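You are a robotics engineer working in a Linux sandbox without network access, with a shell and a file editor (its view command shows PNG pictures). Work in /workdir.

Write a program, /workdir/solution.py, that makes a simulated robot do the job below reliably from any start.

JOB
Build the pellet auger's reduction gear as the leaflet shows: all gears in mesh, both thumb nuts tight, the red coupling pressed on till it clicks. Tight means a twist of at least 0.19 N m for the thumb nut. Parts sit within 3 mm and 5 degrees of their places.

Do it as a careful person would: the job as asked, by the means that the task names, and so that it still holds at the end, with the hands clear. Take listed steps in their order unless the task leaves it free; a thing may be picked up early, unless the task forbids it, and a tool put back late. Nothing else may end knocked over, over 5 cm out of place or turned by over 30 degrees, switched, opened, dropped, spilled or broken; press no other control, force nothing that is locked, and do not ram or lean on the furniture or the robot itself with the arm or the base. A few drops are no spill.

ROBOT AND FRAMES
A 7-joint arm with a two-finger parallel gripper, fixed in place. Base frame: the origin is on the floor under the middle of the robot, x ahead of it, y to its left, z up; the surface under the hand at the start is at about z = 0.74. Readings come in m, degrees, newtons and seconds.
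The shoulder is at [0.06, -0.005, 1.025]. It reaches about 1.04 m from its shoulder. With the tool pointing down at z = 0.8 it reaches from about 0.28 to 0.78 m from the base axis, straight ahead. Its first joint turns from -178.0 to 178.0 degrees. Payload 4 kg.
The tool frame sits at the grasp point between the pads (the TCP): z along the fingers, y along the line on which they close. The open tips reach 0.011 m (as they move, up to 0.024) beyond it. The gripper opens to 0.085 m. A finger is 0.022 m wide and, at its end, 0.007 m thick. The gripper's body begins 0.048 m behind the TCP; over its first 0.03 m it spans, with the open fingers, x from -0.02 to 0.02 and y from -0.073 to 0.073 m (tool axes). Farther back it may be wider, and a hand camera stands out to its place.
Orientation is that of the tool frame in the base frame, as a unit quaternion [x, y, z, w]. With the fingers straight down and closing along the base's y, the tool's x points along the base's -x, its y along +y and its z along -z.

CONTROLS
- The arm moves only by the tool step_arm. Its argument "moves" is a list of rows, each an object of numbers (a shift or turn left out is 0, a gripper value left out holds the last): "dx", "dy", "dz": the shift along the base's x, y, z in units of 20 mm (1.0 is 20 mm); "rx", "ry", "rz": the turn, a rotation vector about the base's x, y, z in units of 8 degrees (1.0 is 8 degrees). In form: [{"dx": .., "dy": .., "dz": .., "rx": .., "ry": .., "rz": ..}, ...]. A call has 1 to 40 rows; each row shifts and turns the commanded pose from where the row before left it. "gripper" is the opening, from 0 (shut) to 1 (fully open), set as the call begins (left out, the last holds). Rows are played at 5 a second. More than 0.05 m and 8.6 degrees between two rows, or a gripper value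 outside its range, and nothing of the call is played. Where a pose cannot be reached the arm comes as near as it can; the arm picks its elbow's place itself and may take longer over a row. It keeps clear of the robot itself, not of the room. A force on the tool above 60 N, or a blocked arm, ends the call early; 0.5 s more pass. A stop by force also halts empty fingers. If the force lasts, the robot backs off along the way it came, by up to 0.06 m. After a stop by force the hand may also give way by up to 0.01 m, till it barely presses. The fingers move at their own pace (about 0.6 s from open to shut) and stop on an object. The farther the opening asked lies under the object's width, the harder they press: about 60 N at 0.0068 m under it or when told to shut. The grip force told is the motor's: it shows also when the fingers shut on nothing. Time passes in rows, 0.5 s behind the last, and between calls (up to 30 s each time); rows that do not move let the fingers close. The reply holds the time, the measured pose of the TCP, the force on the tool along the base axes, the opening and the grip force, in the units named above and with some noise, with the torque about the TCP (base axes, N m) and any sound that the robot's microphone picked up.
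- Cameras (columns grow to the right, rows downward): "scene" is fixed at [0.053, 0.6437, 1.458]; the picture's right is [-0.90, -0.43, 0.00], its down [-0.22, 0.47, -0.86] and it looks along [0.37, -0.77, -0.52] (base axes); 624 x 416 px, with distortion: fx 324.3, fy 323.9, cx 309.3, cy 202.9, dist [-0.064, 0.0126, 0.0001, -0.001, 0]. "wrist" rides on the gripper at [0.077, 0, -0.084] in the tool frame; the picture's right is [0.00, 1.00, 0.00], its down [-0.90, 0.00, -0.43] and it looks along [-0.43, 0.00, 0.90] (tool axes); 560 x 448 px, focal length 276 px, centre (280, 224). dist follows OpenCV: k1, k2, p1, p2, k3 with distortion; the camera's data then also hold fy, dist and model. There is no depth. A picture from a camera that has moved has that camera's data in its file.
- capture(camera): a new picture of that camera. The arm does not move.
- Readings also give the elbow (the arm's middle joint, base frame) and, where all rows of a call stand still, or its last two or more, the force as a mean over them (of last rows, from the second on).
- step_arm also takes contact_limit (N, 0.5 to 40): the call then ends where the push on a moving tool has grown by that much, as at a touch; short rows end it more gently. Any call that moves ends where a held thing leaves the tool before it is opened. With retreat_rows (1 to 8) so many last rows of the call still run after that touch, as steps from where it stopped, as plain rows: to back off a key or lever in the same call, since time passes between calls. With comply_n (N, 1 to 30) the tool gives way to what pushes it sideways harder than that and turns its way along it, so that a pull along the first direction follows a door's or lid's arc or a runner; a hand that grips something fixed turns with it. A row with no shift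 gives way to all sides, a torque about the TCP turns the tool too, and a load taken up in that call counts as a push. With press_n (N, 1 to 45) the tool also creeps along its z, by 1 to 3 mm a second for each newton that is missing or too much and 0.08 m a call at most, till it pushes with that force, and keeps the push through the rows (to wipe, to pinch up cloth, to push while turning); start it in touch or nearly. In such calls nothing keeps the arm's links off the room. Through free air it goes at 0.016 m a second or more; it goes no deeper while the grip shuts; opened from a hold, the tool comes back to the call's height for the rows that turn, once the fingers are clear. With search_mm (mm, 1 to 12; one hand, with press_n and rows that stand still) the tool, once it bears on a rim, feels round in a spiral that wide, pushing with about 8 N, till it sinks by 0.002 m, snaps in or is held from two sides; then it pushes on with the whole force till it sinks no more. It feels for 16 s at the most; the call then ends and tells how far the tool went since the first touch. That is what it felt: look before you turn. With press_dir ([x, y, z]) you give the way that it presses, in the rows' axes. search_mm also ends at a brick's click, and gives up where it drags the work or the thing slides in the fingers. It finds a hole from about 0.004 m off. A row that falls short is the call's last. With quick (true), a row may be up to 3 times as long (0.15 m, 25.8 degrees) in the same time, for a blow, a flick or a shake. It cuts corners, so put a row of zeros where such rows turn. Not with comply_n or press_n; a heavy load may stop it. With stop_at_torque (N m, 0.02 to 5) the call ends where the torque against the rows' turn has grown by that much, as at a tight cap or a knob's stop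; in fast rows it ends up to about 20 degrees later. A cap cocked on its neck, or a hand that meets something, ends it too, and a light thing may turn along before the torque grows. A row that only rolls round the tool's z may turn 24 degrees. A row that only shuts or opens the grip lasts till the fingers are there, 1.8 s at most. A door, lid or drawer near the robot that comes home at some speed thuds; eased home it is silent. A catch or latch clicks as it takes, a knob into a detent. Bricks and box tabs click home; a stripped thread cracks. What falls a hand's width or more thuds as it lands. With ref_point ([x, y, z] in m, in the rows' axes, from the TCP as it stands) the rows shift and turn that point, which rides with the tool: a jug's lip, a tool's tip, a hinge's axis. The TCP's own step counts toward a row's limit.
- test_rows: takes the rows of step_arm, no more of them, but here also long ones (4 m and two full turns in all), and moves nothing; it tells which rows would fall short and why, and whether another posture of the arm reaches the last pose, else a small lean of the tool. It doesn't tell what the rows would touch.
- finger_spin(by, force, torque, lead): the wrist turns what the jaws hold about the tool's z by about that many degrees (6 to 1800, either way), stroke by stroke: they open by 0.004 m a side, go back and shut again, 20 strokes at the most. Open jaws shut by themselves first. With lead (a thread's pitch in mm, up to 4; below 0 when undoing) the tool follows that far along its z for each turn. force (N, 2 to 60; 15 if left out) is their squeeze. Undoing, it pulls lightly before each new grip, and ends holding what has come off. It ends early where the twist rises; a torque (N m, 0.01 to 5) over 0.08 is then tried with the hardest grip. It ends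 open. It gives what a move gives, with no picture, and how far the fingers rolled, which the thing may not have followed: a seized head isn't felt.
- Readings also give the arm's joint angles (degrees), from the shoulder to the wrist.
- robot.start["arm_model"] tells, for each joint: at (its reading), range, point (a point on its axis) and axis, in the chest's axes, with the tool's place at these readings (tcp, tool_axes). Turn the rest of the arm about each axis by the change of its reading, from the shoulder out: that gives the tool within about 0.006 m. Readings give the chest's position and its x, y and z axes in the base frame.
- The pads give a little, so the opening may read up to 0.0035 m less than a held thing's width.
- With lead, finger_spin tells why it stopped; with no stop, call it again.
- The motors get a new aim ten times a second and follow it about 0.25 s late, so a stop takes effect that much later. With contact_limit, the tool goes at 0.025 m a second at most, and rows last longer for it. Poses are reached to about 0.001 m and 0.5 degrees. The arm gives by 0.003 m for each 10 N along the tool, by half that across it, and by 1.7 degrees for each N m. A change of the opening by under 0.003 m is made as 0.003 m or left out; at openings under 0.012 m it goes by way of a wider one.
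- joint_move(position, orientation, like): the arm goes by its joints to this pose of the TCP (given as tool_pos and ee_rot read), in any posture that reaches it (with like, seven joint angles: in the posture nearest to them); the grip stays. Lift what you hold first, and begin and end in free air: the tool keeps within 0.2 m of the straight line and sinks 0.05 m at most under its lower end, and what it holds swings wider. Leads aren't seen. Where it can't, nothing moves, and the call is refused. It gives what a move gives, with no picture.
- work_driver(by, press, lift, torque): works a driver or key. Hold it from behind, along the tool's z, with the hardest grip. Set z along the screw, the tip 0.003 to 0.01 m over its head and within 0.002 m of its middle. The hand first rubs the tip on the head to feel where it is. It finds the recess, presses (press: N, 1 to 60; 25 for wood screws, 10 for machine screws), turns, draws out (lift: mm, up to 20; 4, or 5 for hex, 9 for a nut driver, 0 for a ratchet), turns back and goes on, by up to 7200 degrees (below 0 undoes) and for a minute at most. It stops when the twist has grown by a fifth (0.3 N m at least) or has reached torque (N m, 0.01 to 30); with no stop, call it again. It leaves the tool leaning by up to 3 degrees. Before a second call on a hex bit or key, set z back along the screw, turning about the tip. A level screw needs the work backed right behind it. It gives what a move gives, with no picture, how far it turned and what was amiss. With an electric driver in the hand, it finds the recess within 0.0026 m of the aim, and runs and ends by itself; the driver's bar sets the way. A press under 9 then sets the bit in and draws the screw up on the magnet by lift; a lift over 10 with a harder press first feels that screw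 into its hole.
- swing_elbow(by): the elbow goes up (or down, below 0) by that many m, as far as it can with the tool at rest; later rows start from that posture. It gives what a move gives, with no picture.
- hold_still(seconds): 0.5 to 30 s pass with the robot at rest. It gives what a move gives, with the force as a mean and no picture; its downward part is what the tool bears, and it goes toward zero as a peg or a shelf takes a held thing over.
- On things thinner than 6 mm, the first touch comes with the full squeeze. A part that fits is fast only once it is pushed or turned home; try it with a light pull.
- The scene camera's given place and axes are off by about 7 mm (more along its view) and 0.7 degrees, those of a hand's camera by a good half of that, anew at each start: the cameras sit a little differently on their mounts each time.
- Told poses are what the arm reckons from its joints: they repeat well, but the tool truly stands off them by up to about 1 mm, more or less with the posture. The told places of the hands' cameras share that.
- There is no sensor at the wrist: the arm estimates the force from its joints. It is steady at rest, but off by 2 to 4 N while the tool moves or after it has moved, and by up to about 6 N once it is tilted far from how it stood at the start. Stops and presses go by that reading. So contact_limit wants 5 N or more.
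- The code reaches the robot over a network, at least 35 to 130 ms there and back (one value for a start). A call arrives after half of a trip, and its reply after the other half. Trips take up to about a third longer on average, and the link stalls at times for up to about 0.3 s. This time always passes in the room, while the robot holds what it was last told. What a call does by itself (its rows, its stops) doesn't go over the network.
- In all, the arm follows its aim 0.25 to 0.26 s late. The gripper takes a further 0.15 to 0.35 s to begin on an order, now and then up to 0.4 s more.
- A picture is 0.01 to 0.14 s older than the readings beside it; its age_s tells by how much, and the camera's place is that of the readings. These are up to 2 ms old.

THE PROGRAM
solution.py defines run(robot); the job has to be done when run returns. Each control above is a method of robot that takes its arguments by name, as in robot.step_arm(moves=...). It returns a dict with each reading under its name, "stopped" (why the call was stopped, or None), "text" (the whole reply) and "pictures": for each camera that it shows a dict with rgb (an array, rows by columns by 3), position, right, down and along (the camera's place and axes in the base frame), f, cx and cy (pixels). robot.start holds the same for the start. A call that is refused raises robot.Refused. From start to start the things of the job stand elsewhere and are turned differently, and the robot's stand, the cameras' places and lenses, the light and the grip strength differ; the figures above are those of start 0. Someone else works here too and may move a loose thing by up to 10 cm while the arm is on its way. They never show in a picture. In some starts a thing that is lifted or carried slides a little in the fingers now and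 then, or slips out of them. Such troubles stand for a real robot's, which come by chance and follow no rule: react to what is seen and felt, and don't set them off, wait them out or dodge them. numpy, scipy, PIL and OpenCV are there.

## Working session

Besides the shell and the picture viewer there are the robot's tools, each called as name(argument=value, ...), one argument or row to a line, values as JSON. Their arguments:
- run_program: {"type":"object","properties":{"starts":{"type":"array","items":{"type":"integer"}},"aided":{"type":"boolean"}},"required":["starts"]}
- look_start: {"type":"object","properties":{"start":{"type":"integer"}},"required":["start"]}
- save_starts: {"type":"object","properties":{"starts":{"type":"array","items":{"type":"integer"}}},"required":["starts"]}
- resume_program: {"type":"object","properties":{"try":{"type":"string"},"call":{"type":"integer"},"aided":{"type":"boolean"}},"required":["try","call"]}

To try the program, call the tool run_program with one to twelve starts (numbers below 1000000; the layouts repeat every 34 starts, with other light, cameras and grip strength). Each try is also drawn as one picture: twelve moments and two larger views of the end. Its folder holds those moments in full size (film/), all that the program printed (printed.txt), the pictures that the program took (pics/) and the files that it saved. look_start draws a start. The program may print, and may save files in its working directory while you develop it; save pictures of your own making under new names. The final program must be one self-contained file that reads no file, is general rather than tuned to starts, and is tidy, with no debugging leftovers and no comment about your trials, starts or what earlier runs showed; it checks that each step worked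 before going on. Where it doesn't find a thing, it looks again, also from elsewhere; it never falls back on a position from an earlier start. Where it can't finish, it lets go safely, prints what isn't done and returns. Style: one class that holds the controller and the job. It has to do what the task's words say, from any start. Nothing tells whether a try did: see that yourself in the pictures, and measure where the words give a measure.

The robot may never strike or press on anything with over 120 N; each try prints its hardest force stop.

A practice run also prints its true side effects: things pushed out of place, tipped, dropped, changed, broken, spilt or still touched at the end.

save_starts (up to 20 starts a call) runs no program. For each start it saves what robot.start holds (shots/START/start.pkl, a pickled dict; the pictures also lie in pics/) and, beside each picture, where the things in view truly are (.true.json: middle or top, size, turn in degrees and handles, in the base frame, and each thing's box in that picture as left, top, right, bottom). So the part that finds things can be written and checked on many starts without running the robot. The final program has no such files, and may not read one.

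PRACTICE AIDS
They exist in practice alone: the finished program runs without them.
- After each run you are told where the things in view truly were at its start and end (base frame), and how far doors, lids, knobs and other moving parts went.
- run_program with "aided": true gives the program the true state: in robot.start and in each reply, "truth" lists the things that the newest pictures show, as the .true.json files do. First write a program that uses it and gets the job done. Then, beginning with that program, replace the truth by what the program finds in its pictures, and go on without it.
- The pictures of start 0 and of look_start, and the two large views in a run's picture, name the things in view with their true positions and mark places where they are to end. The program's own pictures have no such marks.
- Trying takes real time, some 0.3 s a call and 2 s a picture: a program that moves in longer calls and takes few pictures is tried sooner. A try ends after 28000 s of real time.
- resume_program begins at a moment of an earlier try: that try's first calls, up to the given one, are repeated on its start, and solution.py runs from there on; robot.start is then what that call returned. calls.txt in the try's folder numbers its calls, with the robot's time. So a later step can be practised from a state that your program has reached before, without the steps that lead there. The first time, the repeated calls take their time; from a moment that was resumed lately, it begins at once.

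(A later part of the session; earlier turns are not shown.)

```bash
cd /workdir && cat src/fit.py src/plan.py
```

```text
# ------------------------------------------------------------------------------------------------
# Pictures, and the fit of a shape's edges to them
# ------------------------------------------------------------------------------------------------

ROWS = 380
EDGE = 0.035
MOUNT_SLACK = np.array([0.004] * 3 + [0.008] * 3)
FLAT = np.array([0.01, 0.01, 1e-5, 1e-5, 1e-5, 0.1])
LEVEL = np.array([0.004, 0.004, 0.004, 1e-5, 1e-5, 0.1])
FREE = np.array([0.004, 0.004, 0.004, 0.2, 0.2, 0.1])


def make_view(picture, tool, opening, mount):
    """A wrist picture, taken with the tool at that pose, made ready for measuring."""
    left, _, right = np.linalg.svd(np.c_[picture['right'], picture['down'], picture['along']])
    view = Record(rgb=picture['rgb'][:ROWS], f=picture['f'], cx=picture['cx'], cy=picture['cy'],
                  told=(np.array(picture['position'], float), left @ right))
    place_view(view, mount)
    view.image = np.sqrt(view.rgb.astype('f4') / 255 + 0.02)
    v, u = np.mgrid[ROWS - 140:ROWS:2, 0:view.rgb.shape[1]:2] + 0.5
    rays, eye = rays_at(view, u.ravel(), v.ravel()) @ tool.R, (view.eye - tool.p) @ tool.R
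    depth = np.min([enter_box((box[3:] - box[:3]) / 2, eye - (box[3:] + box[:3]) / 2, rays)[0]
                    for box in hand_boxes(opening)[:-3]], axis=0)
    depth = cv2.erode(np.minimum(depth, 9).reshape(u.shape).astype('f4'), np.ones((3, 3)))
    view.hand = np.zeros(view.rgb.shape[:2], 'f2')
    view.hand[2:, 2:-2] = 9
    view.hand[-140:-2, 2:-2] = depth.repeat(2, 0).repeat(2, 1)[:-2, 2:-2]
    view.hand[-2:] = 0
    return view


def place_view(view, mount):
    """Corrects the told place of the camera by how it sits on its mount: a shift, then a turn."""
    eye, axes = view.told
    view.eye = eye + axes @ mount[:3]
    view.axes = axes @ Rotation.from_rotvec(mount[3:]).as_matrix()


def rays_at(view, u, v):
    return np.c_[(u - view.cx) / view.f, (v - view.cy) / view.f, np.ones(np.size(u))] @ view.axes.T


def project(view, points):
    """Pixel columns and rows of points, and their depth."""
    x, y, z = np.moveaxis((points - view.eye) @ view.axes, -1, 0)
    z = np.maximum(z, 1e-3)
    return view.cx + view.f * x / z, view.cy + view.f * y / z, z


def pixel(view, u, v):
    """The flat index of the nearest pixel; what lies outside falls on the picture's border."""
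    rows, columns = view.hand.shape
    return (np.clip(v + 0.5, 0, rows - 1).astype(int) * columns
            + np.clip(u + 0.5, 0, columns - 1).astype(int))


def in_sight(view, points):
    u, v, z = project(view, points)
    return view.hand.flat[pixel(view, u, v)] > z


def sample(image, u, v):
    return cv2.remap(image, np.atleast_2d(u).astype('f4'), np.atleast_2d(v).astype('f4'),
                     cv2.INTER_LINEAR, borderMode=cv2.BORDER_REPLICATE)


def edge_offsets(view, item, others, reach):
    """How far the picture's edges lie from a thing's, looked for within reach pixels.

    Gives the edge points, the pixels that each gains across its edge per m of shift, the
    offsets and how distinct each edge is (0 to 1).
    """
    eye = (view.eye - item.p) @ item.R
    step = float(np.clip(round(2.2 * np.linalg.norm(eye) / view.f / MM * 2) / 2, 1, 4))
    rows = outline(item.kind, eye, step)
    points, along = item.p + rows[:, :3] @ item.R.T, rows[:, 3:] @ item.R.T
    seen = in_sight(view, points) & ~hidden(points, view.eye, others)
    points, along = points[seen], along[seen]
    u, v, z = project(view, points)
    if not len(points):
        return points, points, u, u
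    right, down, ahead = view.axes.T
    du = (view.f * right - (u - view.cx)[:, None] * ahead) / z[:, None]
    dv = (view.f * down - (v - view.cy)[:, None] * ahead) / z[:, None]
    nu, nv = unit(np.c_[-(dv * along).sum(1), (du * along).sum(1)]).T[:, :, None]
    s = np.arange(-np.ceil(reach) - 1, np.ceil(reach) + 1.1, 0.5)
    strip = sum(sample(view.image, u[:, None] + nu * s + side * nv, v[:, None] + nv * s - side * nu)
                for side in (-0.7, 0.7)) / 2
    slope = np.linalg.norm(strip[:, 2:] - strip[:, :-2], axis=2)
    s, inner = s[2:-2], slope[:, 1:-1]
    sharp = ((inner >= slope[:, :-2]) & (inner > slope[:, 2:])) / (1 + EDGE ** 2 / (inner ** 2 + 1e-9))
    best = (sharp * inner ** 0.3 * np.exp(-(s / reach) ** 2)).argmax(1)
    k = np.arange(len(best))
    a, b, c = slope[k, best], slope[k, best + 1], slope[k, best + 2]
    offset = s[best] + np.clip(0.25 * (a - c) / np.minimum(a - 2 * b + c, -1e-6), -0.3, 0.3)
    return points, nu * du + nv * dv, offset, sharp[k, best]


def set_teeth(item, views):
    """Spins a gear about its axis so that its teeth lie where the pictures show them."""
    radius, *faces = RIMS[item.kind]
    count, root, _ = TEETH[radius]
    wave = 0
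    for view in views:
        z = faces[int((view.eye - item.p) @ item.R[:, 2] > faces[0] * MM)]
        ring = circle(radius, z, 0.7)[:, :3] * MM
        rings = [item.p + (ring * [r / radius, r / radius, 1]) @ item.R.T for r in (radius, root - 1.2)]
        tooth, face = (sample(view.image, *project(view, points)[:2])[0] for points in rings)
        gap = np.linalg.norm(tooth - face, axis=1)
        wave -= (in_sight(view, rings[0]) * (gap - gap.mean())
                 * np.exp(1j * count * np.arctan2(ring[:, 1], ring[:, 0]))).sum()
    item.R = item.R @ turn('z', np.degrees(np.angle(wave)) / count)


def refine(item, views, slack, others=(), reaches=(4, 3, 2, 1.5, 1), frame=np.eye(3), mount=None):
    """Moves a thing till its edges lie on the pictures' edges.

    slack is how far it may be off: three shifts (m) and three turns (rad) along frame's axes.
    If the camera's mount is given, that is fitted too. Sets match, the share of edges found.
    """
    item.match = 0.0
    if not views:
        return item
    count = 6 if mount is None else 12
    stiffness = np.diag(1 / np.r_[slack, MOUNT_SLACK][:count] ** 2)
    moved = np.zeros(count) if mount is None else np.r_[np.zeros(6), mount]
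    for reach in reaches:
        if item.kind in RIMS:
            set_teeth(item, views)
        pivot = middle(item)
        pieces = pieces_of(item)
        rows, offsets, weights = [], [], []
        for view, piece in product(views, pieces):
            blockers = [other for other in [*pieces[2:], *others] if other is not piece]
            points, gain, offset, weight = edge_offsets(view, piece, blockers, reach)
            rows.append(np.c_[gain @ frame, np.cross(points - pivot, gain) @ frame, -gain @ view.axes,
                              -np.cross(points - view.eye, gain) @ view.axes][:, :count])
            offsets.append(offset)
            weights.append(weight)
        rows, offsets, weights = np.vstack(rows), np.hstack(offsets), np.hstack(weights)
        step, scale = np.zeros(count), max(0.5, reach / 2.5)
        for _ in range(4):
            w = weights / (1 + ((offsets - rows @ step) / scale) ** 2) / (2 * scale) ** 2
            normal = rows.T @ (rows * w[:, None]) + stiffness
            step = np.linalg.solve(normal, rows.T @ (w * offsets) - stiffness @ moved)
        moved += step
        spin = Rotation.from_rotvec(frame @ step[3:6]).as_matrix()
        item.p, item.R = pivot + frame @ step[:3] + spin @ (item.p - pivot), spin @ item.R
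        if mount is not None:
            mount[:] = moved[6:]
            for view in views:
                place_view(view, mount)
    item.match = float(weights @ np.exp(-((offsets - rows @ step) / 0.8) ** 2) / (len(weights) + 10))
    return item


def hand_view(view, tool):
    """A view in the frame of the tool, with a map of the edges that run across the picture."""
    gx, gy = ((cv2.Sobel(view.image, -1, dx, 1 - dx, scale=1 / 8) ** 2).sum(2) for dx in (1, 0))
    ridges = np.sqrt(gy / (gx + gy + (0.6 * EDGE) ** 2)) * (gx + gy) ** 0.2
    ridges = cv2.GaussianBlur(ridges, (0, 0), 0.8) - cv2.GaussianBlur(ridges, (0, 0), 2.5)
    return Record(**{**vars(view), 'eye': (view.eye - tool.p) @ tool.R, 'axes': tool.R.T @ view.axes,
                     'ridges': ridges})


def imprint(held, view, tool):
    """How a part looks that has just been gripped: points in its own frame, and the edges there."""
    view = hand_view(view, tool)
    v, u = np.indices(view.hand.shape).reshape(2, -1)
    rays = rays_at(view, u, v)
    near = np.flatnonzero(np.linalg.norm(np.cross(unit(rays), middle(held) - view.eye), axis=1)
                          < np.linalg.norm(half_size(held.kind)))
    depth = np.full(view.hand.shape, 9, 'f4')
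    depth.flat[near] = np.minimum(cast(held.kind, (view.eye - held.p) @ held.R, rays[near] @ held.R)[0], 9)
    depth = cv2.erode(depth, np.ones((5, 1))).ravel()
    on = np.flatnonzero(depth < view.hand.ravel())
    on = on[::len(on) // 6000 * 2 + 1]
    return (view.eye + rays[on] * depth[on, None] - held.p) @ held.R, view.ridges.flat[on]


def fit_held(held, view, tool):
    """A held part's pose in the tool's frame, found by comparing a picture with its imprint.

    One picture hardly tells a shift along the line of sight, so the likeliest move comes first:
    down under its weight. A shift to the side or a swing has to show better than that.
    """
    view, (points, ridges) = hand_view(view, tool), held.imprint
    frame = turn('y', heading(-tool.R[2, [2, 0]]))
    pads, tries = UP * (finger_reach(held.width) - 0.006), []
    shifts = [shift for shift in np.arange(-8, 20, 0.5) if abs(shift) > 1.2]
    moves = [(0, 0, 0)] + [(0, sunk, 0) for sunk in shifts] + [(aside, 0, 0) for aside in shifts if aside < 8.5]
    arm = bulk(held) - pads
    swings = [swing for swing in (-25, -18, -12, -7, -3, 3, 7, 12, 18, 25)
              if (turn('y', swing) @ arm - arm) @ frame[:, 2] > 0.00007 * abs(swing)]
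    moves += product([0], range(-2, 16), swings)
    for aside, sunk, swing in moves:
        spin = turn('y', swing)
        item = Record(**{**vars(held), 'R': spin @ held.R,
                         'p': pads + spin @ (held.p - pads) + frame @ [aside, 0, sunk] * MM})
        places = spread(item, points)
        seen = sample(view.ridges, *project(view, places)[:2])[0] * in_sight(view, places)
        item.match = float(unit(seen) @ unit(ridges))
        doubt = (0.06 * bool(aside or sunk or swing) + 0.004 * abs(sunk) + 0.015 * abs(aside)
                 + 0.06 * bool(aside) + (0.12 + 0.004 * abs(swing)) * bool(swing))
        tries.append((item.match - doubt, item))
    return max(tries, key=FIRST)[1]


# ------------------------------------------------------------------------------------------------
# Planning: where to grip a part, how to bring it to its goal, and the way there
# ------------------------------------------------------------------------------------------------

SHOULDER = np.array([0.06, -0.005, 1.025])
UPPER_ARM, FOREARM, HAND = 0.4208, 0.3143, 0.3095
DOWN = np.diag([1.0, -1.0, -1.0])
# The stretches by which each part can be gripped: from z, to z and width (mm).
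GRIPS = {
    'bearing': [(0, 8, 25.6)], 'pin': [(0, 57, 8)], 'short spacer': [(0, 13, 14.8)],
    'long spacer': [(0, 41, 17.6)], 'wheel': [(44, 76, 9.7), (19.5, 44, 13.5), (9, 19.5, 58)],
    'double gear': [(14.5, 25.5, 58), (0, 14.5, 25.6)], 'pinion': [(45, 69.5, 9.7), (31, 45, 25.6)],
    'nut': [(7, 17, 25.4)], 'coupling': [(0, 24, 24.8)], 'plate': [(0, 10, 46)],
}
# The tilts at which a part may be set down. Under 40 degrees it rights itself, a bearing always.
RESTS = {
    'bearing': (0, 15, 30, 45, 60), 'pin': (90,), 'short spacer': (0, 15, 90), 'long spacer': (0, 90),
    'wheel': (0, 50), 'double gear': (0, 15, 45, 80, 180), 'pinion': (0, 90),
    'nut': (0, 15, 55, 80, 180), 'coupling': (0, 15, 30, 90, 180), 'plate': (0,),
}
SKEWS = sorted(range(-180, 180, 10), key=abs)
ROOM = 0.010


def pose(place, axes):
    return Record(p=np.array(place, float), R=axes)


def raised(tool, by):
    return pose(tool.p + UP * by, tool.R)


def tool_for(goal, held):
    """The tool's pose that brings a part, held so in the tool's frame, to a goal."""
    axes = goal.R @ held.R.T
    return pose(goal.p - axes @ held.p, axes)


def carried(tool, held):
    return thing(held.kind, spread(tool, held.p), tool.R @ held.R)


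def pointing(azimuth, tilt):
    """The tool's axes with its camera toward an azimuth, and the fingers tilted that way."""
    return turn('z', azimuth) @ turn('y', -tilt) @ DOWN


def bearing_of(point):
    """How far out a point lies from the arm's first axis, and at which azimuth."""
    away = point - SHOULDER
    return np.hypot(*away[:2]), heading(away)


def posture(tool):
    """The elbow's bend and the wrist's three angles, with the elbow right above the arm."""
    wrist = tool.p - tool.R[:, 2] * HAND - SHOULDER
    reach = np.linalg.norm(wrist)
    bend, dip = np.degrees(np.arccos(np.clip([
        (reach ** 2 - UPPER_ARM ** 2 - FOREARM ** 2) / (2 * UPPER_ARM * FOREARM),
        (reach ** 2 - UPPER_ARM ** 2 + FOREARM ** 2) / (2 * FOREARM * reach)], -1, 1)))
    axes = (turn('z', heading(wrist)) @ turn('y', angle(wrist, UP) + dip)).T @ tool.R
    swivel = (heading(axes[:, 2]) + 90) % 180 - 90
    axes = turn('z', -swivel) @ axes
    pitch = heading(axes[[2, 0], 2])
    return bend, -swivel, pitch, -heading(turn('y', -pitch) @ -axes[:, 0])


def strain(tool):
    """How awkward a pose is for the arm; infinite if it is out of reach."""
    bend, swivel, pitch, roll = np.abs(posture(tool))
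    if not 16 < bend < 143 or pitch > 110 or roll > 150 or angle(tool.R[:, 2], -UP) > 76:
        return np.inf
    return (max(0, 35 - bend) / 25 + max(0, bend - 135) / 16 + max(0, pitch - 95) / 20
            + (roll / 150) ** 2 / 2 + swivel / 90 * max(0.2, 2 - pitch / 20) + angle(tool.R[:, 2], -UP) / 80)


@lru_cache(None)
def hand_points(opening):
    """Points on the hand at an opening (mm); all but the fingers get a margin."""
    boxes = hand_boxes(opening * MM)
    return np.vstack([box_skin(box[:3], box[3:], 0.007) for box in boxes[:-3]]
                     + [box_skin(box[:3] - 0.005, box[3:] + 0.005, 0.012) for box in boxes[-3:]])


def hand_clash(ground, tool, width):
    """How far the hand would have to rise to open and shut round a part of that width."""
    opening = width + ROOM
    sunk = pose(spread(tool, UP * max(0, finger_reach(width) - finger_reach(opening))), tool.R)
    return clash(ground, spread(sunk, hand_points(round(opening / MM)))) + 0.001


def hold_cost(held, low, high):
    """How poor a hold on the stretch from low to high is; infinite if it is none."""
    reach = finger_reach(held.width)
    if held.kind == 'plate':
        overlap = high - (reach - held.p[2]) / held.R[2, 2] / MM if abs(held.R[2, 2]) > 0.9 else 0
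        return abs(held.p[0]) / 0.04 + 2 * (1 - overlap / high) if overlap > 4 else np.inf
    x, _, z = (spread(held, np.linspace(low, high, 30)[:, None] * UP * MM) - UP * reach).T / MM
    overlap = (np.clip(-z / 3, 0, 1) * np.clip((11 - abs(x)) / 2, 0, 1) * (z > -36)).mean() * (high - low)
    x, y, z = spread(held, skin(held.kind)[::3]).T
    pinched = (abs(x) < 0.0125) & (z < reach + 0.001) & (abs(y) > held.width / 2 + 0.001)
    if overlap < 2.5 or pinched.any() or z.min() < -0.03:
        return np.inf
    return 2 * max(0, 1 - overlap / min(high - low - 2, 20))


def grasps(part, skew, grounds):
    """The ways to grip a part with the fingers skew degrees off its axis: cost, tool and hold."""
    close, wide = grounds
    frame = part.R if part.kind == 'plate' else axes_along(part.R[:, 2])
    turns = product((0, 180), (0, -8, 8, -16, 16)) if part.kind == 'plate' else product(range(0, 360, 15), [0])
    for around, roll in turns:
        seat = frame @ turn('z', around)
        axes = seat @ turn('x', roll) @ pointing(0, skew)
        effort = strain(pose(middle(part) - axes[:, 2] * 0.022, axes)) + abs(roll) / 12
        if effort == np.inf or abs(axes[2, 1]) > 0.45:
            continue
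        for rank, (low, high, width) in enumerate(GRIPS[part.kind]):
            tips = [(8 * np.sin(np.radians(skew)), z) for z in np.arange(low + 1, high + 4, 2 + (high - low) // 12)]
            for x, z in tips if part.kind != 'plate' else product((0, -12, 12, -25, 25), (2, 4)):
                tool = pose(part.p + seat @ [x, 0, z] * MM - axes[:, 2] * finger_reach(width * MM), axes)
                lift = max(0, hand_clash(close, tool, width * MM))
                if lift > 0.012:
                    continue
                tool = raised(tool, lift)
                held = Record(kind=part.kind, p=(part.p - tool.p) @ axes * [1, 0, 1], R=pointing(0, skew).T,
                              width=width * MM)
                cost = effort + 0.3 * rank + hold_cost(held, low, high)
                if cost < np.inf:
                    lever = np.hypot(*(bulk(part) - spread(tool, UP * 0.015))[:2])
                    yield cost + 5 * lever + 0.6 * (hand_clash(wide, tool, held.width) > 0.001), tool, held


def repeat_cost(tool, tried):
    """The cost of a pose that is much like some that were tried already."""
    return 0.7 * sum(np.linalg.norm(tool.p - other.p) < 0.02 and np.trace(tool.R @ other.R.T) > 2.8
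                     for other in tried)


def plan_carry(part, goals, pick_grounds, put_grounds, most_skew, fall, tried):
    """The best grip on a part and the goal to bring it to with that grip, or None.

    Goals are poses of the part, with a cost. It may be let go up to fall above its goal.
    """
    ways = [part]
    if part.kind in REVERSIBLE:
        ways.append(thing(part.kind, local(part, 0, 0, height(part.kind) / MM), part.R @ DOWN))
    best = Record(cost=np.inf)
    for skew in [skew for skew in SKEWS if abs(skew) <= most_skew]:
        base_cost, releases, options = abs(skew) / 40, {}, None
        if base_cost >= best.cost:
            break
        grips = [(cost + repeat_cost(tool, tried), tool, held)
                 for way in ways for cost, tool, held in grasps(way, skew, pick_grounds)]
        for cost, tool, held in sorted(grips, key=FIRST):
            if options is None:
                tools = [tool_for(goal, held) for goal in goals]
                options = sorted(((goal.cost + strain(end) + repeat_cost(end, tried), goal)
                                  for goal, end in zip(goals, tools)), key=FIRST)
            if not options or base_cost + cost + options[0][0] >= best.cost:
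                break
            key = (*np.round(held.p / MM), held.width)
            if key not in releases:
                releases[key] = best_release(held, options, put_grounds, fall)
            extra, goal, lift = releases[key]
            if base_cost + cost + extra < best.cost:
                best = Record(cost=base_cost + cost + extra, tool=tool, held=held, goal=goal, lift=lift)
    return best if best.cost < np.inf else None


def best_release(held, options, grounds, fall):
    """The cost, the goal and the height over it at which the hand has room to let a part go."""
    best = (np.inf, None, 0)
    for cost, goal in options:
        if cost >= best[0]:
            break
        tool = tool_for(goal, held)
        lift = max(0, hand_clash(grounds[0], tool, held.width) - 0.001)
        if lift <= fall:
            tight = hand_clash(grounds[1], raised(tool, lift), held.width) > 0.003
            best = min(best, (cost + lift / fall + 0.4 * tight, goal, lift), key=FIRST)
    return best


def rest_goals(part, ground, inside):
    """Poses in which a part could be set down on a free spot, inside a region."""
    step = cv2.morphologyEx(ground.floor, cv2.MORPH_GRADIENT, np.ones((3, 3))) > 0.002
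    free = inside & ~step & (ground.top < ground.floor + 0.002)
    room = cv2.distanceTransform(free.astype('u1'), cv2.DIST_L2, 5) * ground.step
    places = ground.corner + np.indices(room.shape).T * ground.step
    out = np.linalg.norm(places - SHOULDER[:2], axis=2)
    worth = np.minimum(room, 0.07) - 0.04 * np.linalg.norm(places - part.p[:2], axis=2)
    worth[room < half_size(part.kind)[1] + 0.008] = -9
    tilt_now, goals = angle(part.R[:, 2], UP), []
    for middle_out in (0.38, 0.48, 0.58, 0.68) * (8 if part.kind == 'plate' else 1):
        _, best, _, (u, v) = cv2.minMaxLoc(worth, 1 * (abs(out - middle_out) < 0.05).astype('u1'))
        if best == -9:
            continue
        cv2.circle(worth, (u, v), 10, -9, -1)
        reach_cost = 2 * abs(out[v, u] - 0.5) + 20 * max(0, out[v, u] - 0.66)
        for around, tilt in product(range(0, 360, 15), {s * t for t in RESTS[part.kind] for s in (-1, 1)}):
            goal = thing(part.kind, [0, 0, 0], turn('z', around) @ turn('y', tilt))
            goal.p += np.r_[places[v, u], 0] - bulk(goal)
            points = spread(goal, skin(part.kind)[::7])
            lift = ground.floor[v, u] - points[:, 2].min()
            if inside[cell(ground, points)].all() and clash(ground, points) < lift + 0.001:
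                stays_tilted = abs(tilt) > 40 and part.kind != 'bearing'
                outward = goal.R[:2, 2] @ unit(places[v, u] - SHOULDER[:2])
                goal.p[2] += lift
                goal.cost = (abs(tilt) / 30 - 20 * best + reach_cost
                             + stays_tilted * (2 + outward + 2 * (abs(tilt) > tilt_now - 20)))
                goals.append(goal)
    return goals


def arc_form(tool, twist):
    """A pose as distance, azimuth, height, lean (two angles) and the roll nearest to twist."""
    out, azimuth = bearing_of(tool.p)
    axes = turn('z', -azimuth) @ tool.R
    lean = Rotation.align_vectors(axes[:, 2], -UP)[0]
    roll = (heading(lean.inv().apply(axes[:, 0])) - twist + 180) % 360 - 180 + twist
    return np.array([out, azimuth, tool.p[2], *lean.as_rotvec(degrees=True)[:2], roll])


def route(start, twist, goal, points, ground):
    """Poses from start to goal: up, round the arm's first axis clear of the ground, and down.

    twist is how far the wrist is wound at the start; points are what moves with the tool.
    """
    _, swivel, _, roll = posture(goal)
    a, b = arc_form(start, twist), arc_form(goal, swivel + roll)
    sweep = np.radians(abs(b[1] - a[1])) * 0.6
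    count = int(max(np.linalg.norm(goal.p - start.p) / 0.03, sweep / 0.03,
                    (abs(b[1] + b[5] - a[1] - a[5]) + np.linalg.norm((b - a)[3:5])) / 7.5)) + 1
    poses = []
    for share in np.linspace(0, 1, count + 1):
        out, azimuth, z, lean_x, lean_y, roll = a + (b - a) * share
        out = min(out, max(0.6, a[0] - sweep * share, b[0] - sweep * (1 - share)))
        axes = Rotation.from_rotvec([lean_x, lean_y, 0], degrees=True).as_matrix() @ pointing(roll, 0)
        poses.append(pose(SHOULDER * [1, 1, 0] + turn('z', azimuth) @ [out, 0, z], turn('z', azimuth) @ axes))
    levels = [tool.p[2] + max(0, clash(ground, spread(tool, points)) + 0.012) for tool in poses]
    levels = ndimage.maximum_filter1d(levels, 3)
    levels = np.minimum(np.maximum.accumulate(levels), np.maximum.accumulate(levels[::-1])[::-1])
    return [raised(tool, level - tool.p[2]) for tool, level in zip(poses, levels)] + [goal]
```

```bash
cd /workdir && cat src/find.py
```

```text
# ------------------------------------------------------------------------------------------------
# Finding things: which shape, in which pose, best explains the colours and edges in the pictures
# ------------------------------------------------------------------------------------------------

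# How each surface looks beside the room's mean tone, as blobs in hundredths: the share, the
# middle (brightness, warmth, greenness) and the spread along these three.
COLOURS = {
    'table': [(77, -8, 4, 0, 16, 7, 2), (11, -48, 6, 0, 25, 9, 2),
              (6, -25, 23, 2, 20, 9, 2), (5, 17, -23, -2, 23, 11, 3),
              (2, -110, 17, 0, 29, 13, 4)],
    'board': [(84, 40, -19, 5, 12, 5, 2), (14, 12, -13, 5, 17, 5, 2),
              (1, -31, -8, 5, 25, 10, 2)],
    'board side': [(53, -31, -11, 3, 34, 11, 2), (47, -101, 7, 4, 34, 13, 4)],
    'green': [(66, 18, -51, 12, 16, 5, 2), (25, 43, -47, 7, 16, 5, 3),
              (9, -40, -53, 14, 36, 7, 3)],
    'green side': [(63, -103, -42, 15, 53, 15, 6), (37, -91, -8, 2, 45, 11, 4)],
    'steel': [(67, 62, -46, 1, 18, 5, 2), (24, -1, -41, 1, 26, 11, 2),
              (5, -54, -16, 1, 52, 18, 5), (4, -60, -55, -2, 28, 13, 2)],
    'steel side': [(31, -72, -3, 0, 32, 17, 4), (29, -14, -6, 5, 27, 13, 3),
                   (26, 6, -41, 1, 39, 9, 3), (15, -46, -53, 11, 33, 8, 3)],
    'brass': [(35, 17, 35, 25, 24, 12, 5), (27, -24, 64, 30, 33, 13, 4),
              (23, 53, -1, 18, 17, 13, 5), (15, 73, -39, 5, 12, 8, 3)],
    'brass side': [(33, -30, 15, 11, 46, 24, 9), (28, -94, 86, 27, 28, 19, 9),
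                   (27, -124, 60, 6, 21, 21, 7), (13, -161, 36, -14, 16, 21, 10)],
    'nylon': [(92, 73, -45, 2, 11, 5, 2), (8, 24, -33, 4, 33, 6, 2)],
    'nylon side': [(56, 48, -40, 3, 23, 6, 2), (34, -17, -26, 5, 29, 8, 2),
                   (10, -107, -6, 5, 43, 17, 4)],
    'black': [(56, -24, -48, 0, 42, 8, 2), (27, -62, -68, -4, 23, 9, 2),
              (16, -98, -38, -2, 57, 24, 4)],
    'black side': [(37, -95, -15, 0, 47, 20, 4), (36, -182, -37, 0, 16, 10, 5),
                   (28, -158, -18, -4, 25, 24, 7)],
    'red': [(40, 6, 45, -35, 13, 11, 5), (37, -7, 70, -46, 13, 10, 5),
            (23, 28, 13, -23, 14, 12, 6)],
    'red side': [(46, -89, 117, -66, 27, 14, 7), (41, -70, 69, -43, 41, 18, 10),
                 (13, -57, 24, -12, 36, 16, 7)],
    'wood': [(50, 63, -23, 7, 11, 9, 2), (43, 44, -6, 8, 15, 8, 2),
             (7, -9, 18, 9, 27, 14, 3)],
    'wood side': [(43, 33, -9, 7, 24, 10, 2), (36, -21, 15, 7, 27, 11, 2),
                  (22, -76, 44, 10, 28, 12, 3)],
    'bore': [(41, -34, -38, 2, 65, 11, 3), (39, -106, 16, 6, 57, 31, 14),
             (20, -194, -42, 0, 13, 11, 5)],
}
SURFACES = [*COLOURS, 'print', 'print side']
SHADE_LOW, SHADE_STEP, SHADES = np.array([-2.2, -0.9, -0.8]), np.array([0.1, 0.05, 0.025]), (32, 48, 56)
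# The height (mm) on a part's axis at which it stands out most, where that is not its middle.
BULK = {'wheel': 15, 'double gear': 21, 'pinion': 38}
# The least quality of a find from afar, and of one from close by.
LIKELY, SURE = 0.9, 1.17
REVERSIBLE = ('bearing', 'pin', 'short spacer', 'long spacer')


@lru_cache(None)
def likelihoods():
    """The log likelihood of each shade, one row a surface; print can look like anything."""
    shades = SHADE_LOW + (np.indices(SHADES).reshape(3, -1).T[:, None] + 0.5) * SHADE_STEP
    rows = []
    for blobs in COLOURS.values():
        share, centre, spread = np.split(np.array(blobs) / 100, [1, 4], axis=1)
        bell = np.exp(-0.5 * (((shades - centre) / spread) ** 2).sum(2)) / (2 * np.pi) ** 1.5
        rows.append(np.log(bell @ (share[:, 0] / spread.prod(1)) + 0.05))
    return np.array(rows + [np.max(rows, axis=0)] * 2, 'f4')


def tones(rgb):
    """Brightness, warmth and greenness."""
    mix = np.array([[1 / 3, 1, -0.5], [1 / 3, 0, 1], [1 / 3, -1, -0.5]], 'f4')
    return np.log(rgb.astype('f4') + 16) @ mix


def find_tone(views):
    """The room's mean tone: the one by which the table, boards and base best explain the views."""
    shades = np.vstack([tones(view.rgb[:250:8, ::8]).reshape(-1, 3) for view in views])
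    rows = likelihoods()[[SURFACES.index(name) for name in ('table', 'board', 'green')]]
    mixture, tone = np.log([0.55, 0.35, 0.1] @ np.exp(rows)), np.median(shades, 0)
    for step in (1, 0.4, 0.15):
        tone = max(tone + lattice(7, step) * SHADE_STEP * [1, 2, 0.4],
                   key=lambda guess: mixture[shade_index(shades - guess)].mean())
    return tone


def shade_index(shades):
    bins = np.clip((shades - SHADE_LOW) / SHADE_STEP, 0, np.array(SHADES) - 1).astype(int)
    return np.ravel_multi_index(np.moveaxis(bins, -1, 0), SHADES).astype('i4')


def read_view(view, tone):
    """Gives a view the shade of each pixel and the way that its edges run."""
    view.shade = shade_index(tones(view.rgb) - tone)
    gx, gy = (cv2.Sobel(view.image, -1, dx, 1 - dx, scale=1 / 8) for dx in (1, 0))
    xx, xy, yy = (gx * gx).sum(2), (gx * gy).sum(2), (gy * gy).sum(2)
    view.edges = ((xx - yy + 2j * xy) / (xx + yy + EDGE ** 2)).astype('c8')
    paint(view, [])
    return view


@lru_cache(None)
def surfaces(kind):
    """The surface of each stretch of a thing, where it faces up and where it faces aside."""
    names = [SLABS[kind][4]] if kind in SLABS else [point[2] for point in PROFILES[kind][1:]]
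    return np.array([[SURFACES.index(name + side if name != 'bore' else name) for name in names]
                     for side in ('', ' side')])


def paint(view, items, afresh=True):
    """Marks what known things explain in a view, so that no other thing is found in it."""
    if afresh:
        view.depth, view.unclaimed = view.hand.copy(), np.ones(view.hand.shape, bool)
        view.explained = likelihoods()[0][view.shade]
    for item in [piece for item in items for piece in pieces_of(item)]:
        corners = middle(item) + (CORNERS * half_size(item.kind)) @ item.R.T
        u, v, _ = project(view, corners)
        u, v = np.clip(u, 0, view.hand.shape[1] - 1), np.clip(v, 0, ROWS - 1)
        v, u = np.mgrid[int(v.min()):int(v.max()) + 1, int(u.min()):int(u.max()) + 1].reshape(2, -1)
        eye = (view.eye - item.p) @ item.R
        length, stretch, normal = cast(item.kind, eye, rays_at(view, u, v) @ item.R)
        front = length < view.depth[v, u]
        u, v, surface = u[front], v[front], surfaces(item.kind)[1 * (normal @ item.R[2] < 0.6), stretch]
        view.depth[v, u] = length[front]
        view.explained[v, u] = likelihoods()[surface[front], view.shade[v, u]]
        if len(u):
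            u, v, z = project(view, item.p + outline(item.kind, eye, 0.5)[:, :3] @ item.R.T)
            for du, dv in product((-1, 0, 1), repeat=2):
                view.unclaimed.flat[pixel(view, u + du, v + dv)] = False


def gain_map(view, names):
    """How much better than so far one of these surfaces would explain each pixel (-1 to 1)."""
    best = likelihoods()[[SURFACES.index(name) for name in names]].max(0)
    return np.clip((best[view.shade] - view.explained) / 3, -1, 1)


def from_above(views, maps, area, z):
    """The mean of the views' maps over the cells of an area at height z, rows along y."""
    total = np.zeros((area.cells, area.cells, 2), 'f4')
    for view, values in zip(views, maps):
        lens = np.array([[view.f, 0, view.cx], [0, view.f, view.cy], [0, 0, 1]]) @ view.axes.T
        plane = np.c_[np.eye(3)[:, :2] * area.step, np.r_[area.corner, z] - view.eye]
        free = (view.hand > 1).astype('f4')
        total += cv2.warpPerspective(cv2.merge([values * free, free]), lens @ plane, total.shape[:2],
                                     flags=cv2.INTER_LINEAR | cv2.WARP_INVERSE_MAP)
    return area.free * total[..., 0] / (total[..., 1] + 0.3)


def find_slabs(kind, views, area, count=1, floors=(TABLE,)):
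    """Rough poses of the flat things of a kind, the likeliest first."""
    maps = [gain_map(view, [SLABS[kind][4]]) for view in views]
    inner = (2 * half_size(kind)[:2] / area.step).round().astype(int) // 2 * 2 + 1
    outer, centre, guesses = inner + 6, (area.cells / 2,) * 2, []
    for floor in floors:
        plan = from_above(views, maps, area, floor + height(kind))
        for yaw in range(0, 180, 3):
            spin = cv2.getRotationMatrix2D(centre, yaw, 1)
            turned = cv2.warpAffine(plan, spin, plan.shape)
            within = cv2.boxFilter(turned, -1, tuple(inner), normalize=False)
            around = cv2.boxFilter(turned, -1, tuple(outer), normalize=False) - within
            worth = (within - 2 * np.maximum(around, 0)) / inner.prod()
            for _ in range(count):
                _, best, _, (u, v) = cv2.minMaxLoc(worth)
                cv2.circle(worth, (u, v), int(inner.min() * 0.8), -9, -1)
                place = area.corner + cv2.invertAffineTransform(spin) @ [u, v, 1] * area.step
                guesses.append((best, thing(kind, [*place, floor], turn('z', yaw))))
    found = []
    for worth, item in sorted(guesses, key=lambda guess: -guess[0]):
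        if worth > 0.1 and all(np.linalg.norm(item.p - other.p) > 0.18 for other in found):
            found.append(item)
    return found[:count]


def face_label(base, views):
    """Turns the base's frame so that its red label lies where it belongs; False if none shows."""
    redness = []
    for way in (base.R, base.R @ turn('z', 180)):
        spots = np.array([base.p + way @ [x, y, 16] * MM for x in (-122, -110, -98) for y in (-32, -23)])
        redness.append(np.mean([(gain_map(view, ['red']).flat[pixel(view, *project(view, spots)[:2])]
                                 > 0.5) & in_sight(view, spots) for view in views]))
    if redness[1] > redness[0]:
        base.R = base.R @ turn('z', 180)
    return max(redness) > 2 * min(redness)


def fit_plate(rough, views, others=()):
    """The plate's pose near a rough one; it may rest on something with one end or one side."""
    reaches = (8, 6, 4, 3, 2, 1.5, 1)
    level = refine(thing('plate', rough.p, rough.R), views, FLAT + np.eye(6)[2] * 0.001, others, reaches)
    tries = [(level.match + 0.04, level)]
    for roll, pitch in ((0, 0), (0, 4), (0, -4), (15, 0), (-15, 0)):
        axes = rough.R @ turn('x', roll) @ turn('y', pitch)
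        lift = half_size('plate')[:2] @ abs(axes[2, :2])
        plate = refine(thing('plate', rough.p + UP * lift, axes), views,
                       [0.008, 0.008, 0.004, 0.1 if roll else 1e-5, 0.04, 0.1], others, reaches, frame=axes)
        if not roll or abs(plate.R[2, 1]) > 0.12:
            tries.append((plate.match - 0.04 * bool(roll), plate))
    return max(tries, key=FIRST)[1]


def find_leaflet(views, area):
    """The leaflet's front foot: its middle, and axes along it and toward its back."""
    white = from_above(views, [gain_map(view, ['nylon']) for view in views], area, TABLE) > 0.3
    white = cv2.morphologyEx(white.astype('u1'), cv2.MORPH_CLOSE, np.ones((5, 5)))
    white = cv2.morphologyEx(white, cv2.MORPH_OPEN, np.ones((3, 3)))
    shapes = [cv2.convexHull(shape)[:, 0] for shape
              in cv2.findContours(white, cv2.RETR_EXTERNAL, cv2.CHAIN_APPROX_SIMPLE)[0]]
    best = None
    for shape in shapes:
        if cv2.contourArea(shape) * area.step ** 2 > 0.03:
            corners = area.corner + cv2.approxPolyDP(shape, 2.5, True)[:, 0] * area.step
            for a, b in zip(corners, np.roll(corners, -1, 0)):
                along, length = unit(np.r_[b - a, 0]), np.linalg.norm(b - a)
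                back = np.cross(UP, along)
                if back[:2] @ a > 0.5 and length > (best.length if best else 0.25):
                    best = Record(p=np.r_[(a + b) / 2, TABLE], R=np.c_[along, back, UP], length=length)
    return best


def sheet_of(leaflet):
    """The leaflet's printed face, which leans back from its foot, as a list of one or none."""
    if leaflet is None:
        return []
    axes = leaflet.R @ turn('x', 58)
    return [thing('sheet', leaflet.p + axes[:, 1] * 0.157, axes)]


@lru_cache(None)
def template(kind, slant, fine):
    """What of a round thing shows from slant degrees off its axis, about its bulk.

    Its points are patches on it, patches just beside it, and, if fine, points on its edges.
    """
    size, anchor = np.linalg.norm(half_size(kind)), bulk(thing(kind, [0, 0, 0]))
    across = turn('y', slant)
    eye = anchor + across[:, 2] * 0.3
    step = np.sqrt(half_size(kind)[0] * size / (60 if fine else 16))
    spots = np.moveaxis(np.mgrid[-1.8 * size:1.8 * size:step, -1.5 * size:1.5 * size:step], 0, 2)
    rays = anchor + spots.reshape(-1, 2) @ across[:, :2].T - eye
    length, stretch, normal = cast(kind, eye, rays)
    met = np.isfinite(length)
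    away, nearest = ndimage.distance_transform_edt(
        ~ndimage.binary_fill_holes(met.reshape(spots.shape[:2])), step, return_indices=True)
    beside = np.flatnonzero(abs(away.ravel() - 0.0045) < 0.7 * step)
    nearest = np.ravel_multi_index(nearest, away.shape).ravel()[beside]
    edges = outline(kind, eye, 2.0, teeth=False)[:None if fine else 0]
    points = np.vstack([eye + rays[met] * length[met, None], eye + rays[beside], edges[:, :3]])
    return Record(points=points - anchor, stretch=stretch[met], normal=normal[met], along=edges[:, 3:],
                  beside=surfaces(kind)[0, stretch[nearest]], area=met.sum() * (step / MM) ** 2)


def evidence(kind, axes, places, views, fine=True):
    """How well a round thing with its bulk at each of the places explains the views.

    Gives three rows: the mean gain of its patches, that of its edges, and its gain in all.
    """
    centre, total, weight = places.mean(0), np.zeros((3, len(places))), 1e-9
    for view in views:
        eye = (view.eye - centre) @ axes
        shape = template(kind, int(round(angle(eye, UP) / 4) * 4), fine)
        facing = axes @ turn('z', heading(eye))
        first = np.array(project(view, centre))
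        spots = np.array(project(view, centre + shape.points @ facing.T), 'f4')
        u, v, z = spots[:, None] + (np.array(project(view, places)).T - first).T.astype('f4')[..., None]
        index = pixel(view, u, v)
        shown = view.depth.ravel()[index] > z - 0.003
        surface = np.r_[surfaces(kind)[1 * (shape.normal @ facing[2] < 0.6), shape.stretch], shape.beside]
        on, n = len(shape.stretch), len(surface)
        gain = likelihoods()[surface, view.shade.ravel()[index[:, :n]]] - view.explained.ravel()[index[:, :n]]
        gain = np.clip(gain / 3, -1, 1)
        colour = (gain * shown[:, :n])[:, :on].mean(1) - 0.8 * np.maximum(gain[:, on:], 0).mean(1)
        edge = np.zeros(len(places))
        if fine:
            u, v, _ = project(view, centre + (shape.points[n:] + shape.along * MM) @ facing.T)
            run = np.exp(-2j * np.arctan2(v - spots[1, n:], u - spots[0, n:])).astype('c8')
            index, shown = index[:, n:], shown[:, n:] & view.unclaimed.ravel()[index[:, n:]]
            edge = (-(view.edges.ravel()[index] * run).real * shown).mean(1)
        total += np.array([colour, edge, colour * shape.area + 6 * (edge - 0.15) * len(shape.along)]) / first[2]
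        weight += 1 / first[2]
    return total / weight


def axes_along(axis):
    return turn('z', heading(axis)) @ turn('y', angle(axis, UP))


def lattice(count, step):
    return (np.indices((count,) * 3).reshape(3, -1).T - count // 2) * step


def bulk(item):
    return local(item, 0, 0, BULK.get(item.kind, height(item.kind) / 2 / MM))


def lowest(kind, axes):
    """How far under its bulk a round thing reaches."""
    r, z = stretches(kind)[:, :2].T
    return -((z - BULK.get(kind, height(kind) / 2 / MM) * MM) * axes[2, 2] - r * np.hypot(*axes[:2, 2])).min()


def best_place(kind, way, places, views, fine):
    """Of the places for a part's bulk, with its axis along way: the best worth, way and place."""
    axes = axes_along(way)
    places = places + UP * max(0, TABLE - 0.001 + lowest(kind, axes) - places[:, 2].min())
    worth = evidence(kind, axes, places, views, fine)[2]
    return worth.max(), way, places[worth.argmax()]


def match_part(kind, seed, views, any_way):
    """The best poses of a kind of part near a seed point, and the best one the other way up."""
    ways = [UP, -UP]
    if any_way:
        ways += [turn('z', around) @ turn('y', tilt) @ UP for tilt in np.arange(1, 8) * 22.5
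                 for around in np.linspace(0, 360, int(16.5 * np.sin(np.radians(tilt))), endpoint=False)]
    if kind in REVERSIBLE:
        ways = [way for way in ways if way[2] > -0.01]

    def polish(worth, way, place):
        for lean, step in ((12, 0.0025), (6, 0.0012)):
            nearby = [axes_along(way) @ turn('z', around) @ turn('y', lean) @ UP
                      for around in range(0, 360 * any_way, 72)]
            worth, way, place = max((best_place(kind, w, place + lattice(5, step), views, True)
                                     for w in [way, *nearby]), key=FIRST)
        return worth, way, place

    places = seed + lattice(6, 0.004) + 0.002
    rough = sorted((best_place(kind, way, places, views, not any_way) for way in ways), key=FIRST)
    results = sorted((polish(*guess) for guess in rough[-4 if any_way else -1:]), key=FIRST)[-2:]
    if kind not in REVERSIBLE:
        worth, way, place = results[-1]
        results.append(polish(worth, -way, place))
    items = [thing(kind, place, axes_along(way)) for _, way, place in results]
    for item in items:
        item.p += item.p - bulk(item)
    return items


def judge(item, views, ground):
    """Sets how well a round thing explains the views; hanging in the air or sunk, it does badly."""
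    item.colour, item.edge, item.worth = evidence(item.kind, item.R, bulk(item)[None], views)[:, 0]
    points = spread(item, skin(item.kind))
    sunk = np.percentile(ground.floor[cell(ground, points)] - points[:, 2], 93)
    if abs(item.R[2, 2]) > 0.995:
        points = points[np.hypot(*skin(item.kind)[:, :2].T) < 0.009]
    doubt = np.clip(max(-clash(ground, points) - 0.003, sunk - 0.0015) / 0.012, 0, 1)
    item.quality = item.colour + item.edge + item.match - doubt
    overturned = item.kind not in REVERSIBLE and item.R[2, 2] < -0.5
    likely = (0.85 if overturned else 1) * (1.06 if abs(item.R[2, 2]) > 0.9999 else 1)
    item.worth = max(item.worth, 0) * (0.3 + item.match) * (1 - doubt) * likely
    return item


def plausible(item):
    return item.match > (0.3 if item.quality > 1.15 else 0.45)


def stood_up(item):
    """A thing turned about its bulk so that its axis is plumb."""
    plumb = thing(item.kind, [0, 0, 0], axes_along(UP * np.sign(item.R[2, 2])))
    plumb.p += bulk(item) - bulk(plumb)
    return plumb


def settle(guesses, views, others, ground):
    """The best of some rough poses of a part, once each has been fitted and judged."""
    others = [other for other in others if np.linalg.norm(middle(other) - guesses[0].p) < 0.15]
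    reaches = (5, 4, 3, 2, 2, 1.5, 1) if guesses[0].kind in RIMS else (3, 2, 1.5, 1)
    tries = [(stood_up(item), LEVEL) for item in guesses[-2:] if abs(item.R[2, 2]) > 0.93]
    tries += [(item, FREE) for item in guesses]
    return max((judge(refine(item, views, slack, others, reaches), views, ground)
                for item, slack in tries), key=lambda item: item.worth)


def nearest_views(views, point, count=4):
    seeing = [view for view in views if in_sight(view, point + CORNERS * 0.008).all()]
    return sorted(seeing, key=lambda view: np.linalg.norm(view.eye - point))[:count]


def find_seeds(views, area):
    """Points at which the views agree that something small and unexplained stands.

    Each comes with its nearest views and the height of what it could rest on.
    """
    names = ['steel', 'brass', 'nylon', 'red', 'black', 'black side']
    maps = [cv2.GaussianBlur(np.maximum(gain_map(view, names), 0), (0, 0), 2) for view in views]
    levels = TABLE + np.arange(0.006, 0.09, 0.007)
    votes = np.array([cv2.GaussianBlur(from_above(views, maps, area, z), (0, 0), 0.003 / area.step)
                      for z in levels])
    best, reach, wide = votes.max(0), 2 * int(0.012 / area.step) + 1, 2 * int(0.06 / area.step) + 1
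    best = cv2.GaussianBlur(best, (0, 0), 0.002 / area.step) - cv2.blur(votes[1], (wide, wide))
    rows, columns = np.nonzero((best == cv2.dilate(best, np.ones((reach, reach)))) & (best > 0.2))
    seeds = np.c_[area.corner + np.c_[columns, rows] * area.step, levels[votes.argmax(0)[rows, columns]]]
    floors = cv2.dilate(area.top, np.ones((reach * 2 + 1,) * 2))
    seeds = [Record(p=seed, views=nearest_views(views, seed), floor=floors[cell(area, seed)])
             for seed in seeds[np.argsort(-best[rows, columns])]]
    return [seed for seed in seeds if len(seed.views) > 1]


def guess_parts(kind, count, seeds, any_way):
    """Rough poses of a kind of part at the seeds that look most like it, with their views."""
    ways = [UP] + [turn('z', around) @ turn('y', tilt) @ UP for tilt in (45, 90)
                   for around in range(0, 360 * any_way, 60)]
    places = lattice(5, 0.01 if kind in RIMS else 0.004)
    places = places[abs(places[:, 2] - 0.001) < (0.6 if any_way or kind in RIMS else 0.9) * places.max()]
    rough, taken = [], []
    for seed in seeds[:25 if any_way else 80]:
        tops = [seed.floor + lowest(kind, axes_along(way)) for way in ways]
        rough.append((*max((best_place(kind, way, np.minimum(seed.p, [9, 9, top]) + places, seed.views, not any_way)
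                            for way, top in zip(ways, tops)), key=FIRST), seed.views))
    for worth, _, place, near in sorted(rough, key=FIRST, reverse=True):
        if worth > 0 and len(taken) < count and all(np.linalg.norm(place - p) > 0.008 for p in taken):
            taken.append(place)
            yield match_part(kind, place, near, any_way), near


def find_parts(wanted, views, area, known, hints=(), least=LIKELY):
    """Looks for the wanted kinds of round parts: first for those on end, then for the rest.

    Hints are parts as they were last seen; they compete with the fresh guesses.
    """
    wanted, found, ground = list(wanted), [], relief(area, known, area.step)
    hints = [(thing(hint.kind, hint.p, hint.R), nearest_views(views, bulk(hint))) for hint in hints]
    guesses = [(settle([hint], near, known, ground), near) for hint, near in hints if near]
    for any_way, enough in ((False, 1.55), (False, 1.55), (True, 1.3), (True, least)):
        seeds = find_seeds(views, ground) if wanted else []
        guesses = [(judge(item, near, ground), near) for item, near in guesses if item.kind in wanted
                   and all(np.linalg.norm(bulk(item) - bulk(other)) > 0.008 for other in found)]
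        guesses += [(settle(poses, near, known + found, ground), near) for kind in sorted(set(wanted))
                    for poses, near in guess_parts(kind, wanted.count(kind) + 3, seeds, any_way)]
        for item, near in sorted(guesses, key=lambda guess: -guess[0].worth):
            if item.kind in wanted and judge(item, near, ground).quality > enough and plausible(item):
                wanted.remove(item.kind)
                found.append(item)
                for view in views:
                    paint(view, [item], afresh=False)
    return found


def find_fixtures(board, views):
    """The pegs and holders on a board, and the pin that stands in a holder."""
    found = []
    for x, y in product((-78, 0, 78), (-95, 0, 95)):
        place = local(board, x, y, 12)
        near = nearest_views(views, place)
        best = thing('peg', place)
        if x and near:
            kind = 'shaft holder' if y else 'pin holder'
            places = bulk(thing(kind, place)) + lattice(9, 0.002) * [1, 1, 0]
            _, edge, _ = evidence(kind, np.eye(3), places[::9], near)
            if edge.max() > 0.3:
                best = refine(thing(kind, [*places[::9][edge.argmax(), :2], place[2]]), near, FLAT / 4)
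        found.append(best)
    return found


def find_pin(holder, views):
    """The pin that stands in a holder, as a list of one or none."""
    near = nearest_views(views, holder.p + UP * 0.04)
    if not near:
        return []
    pin = refine(thing('pin', holder.p), near, [0.001, 0.001, 0.0005, 0.02, 0.02, 0.01], [holder])
    return [pin] if pin.match > 0.3 else []


def find_on_axis(seated, most, views, others):
    """The best fit of a part in its seat or up to most mm straight above it."""
    tries = [refine(thing(seated.kind, seated.p + UP * up * MM, seated.R), views,
                    [0.0005, 0.0005, 0.001, 0.01, 0.01, 0.003], others, reaches=(2, 1.5, 1))
             for up in np.arange(0, most, 2.5)]
    best = max(tries, key=lambda item: item.match - 0.05 * (item.p[2] > seated.p[2] + 0.002))
    best.quality = best.match + (best.match if best.kind in SLABS
                                 else evidence(best.kind, best.R, bulk(best)[None], views)[:2].sum())
    return best


def lies_on(part, slab):
    """Whether some of a part is over a flat thing."""
    points = (spread(part, skin(part.kind)[::5]) - slab.p) @ slab.R
    over = (abs(points[:, :2]) < half_size(slab.kind)[:2]).all(1) & (points[:, 2] > height(slab.kind) - MM)
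    return part is not slab and bool(over.any())
```

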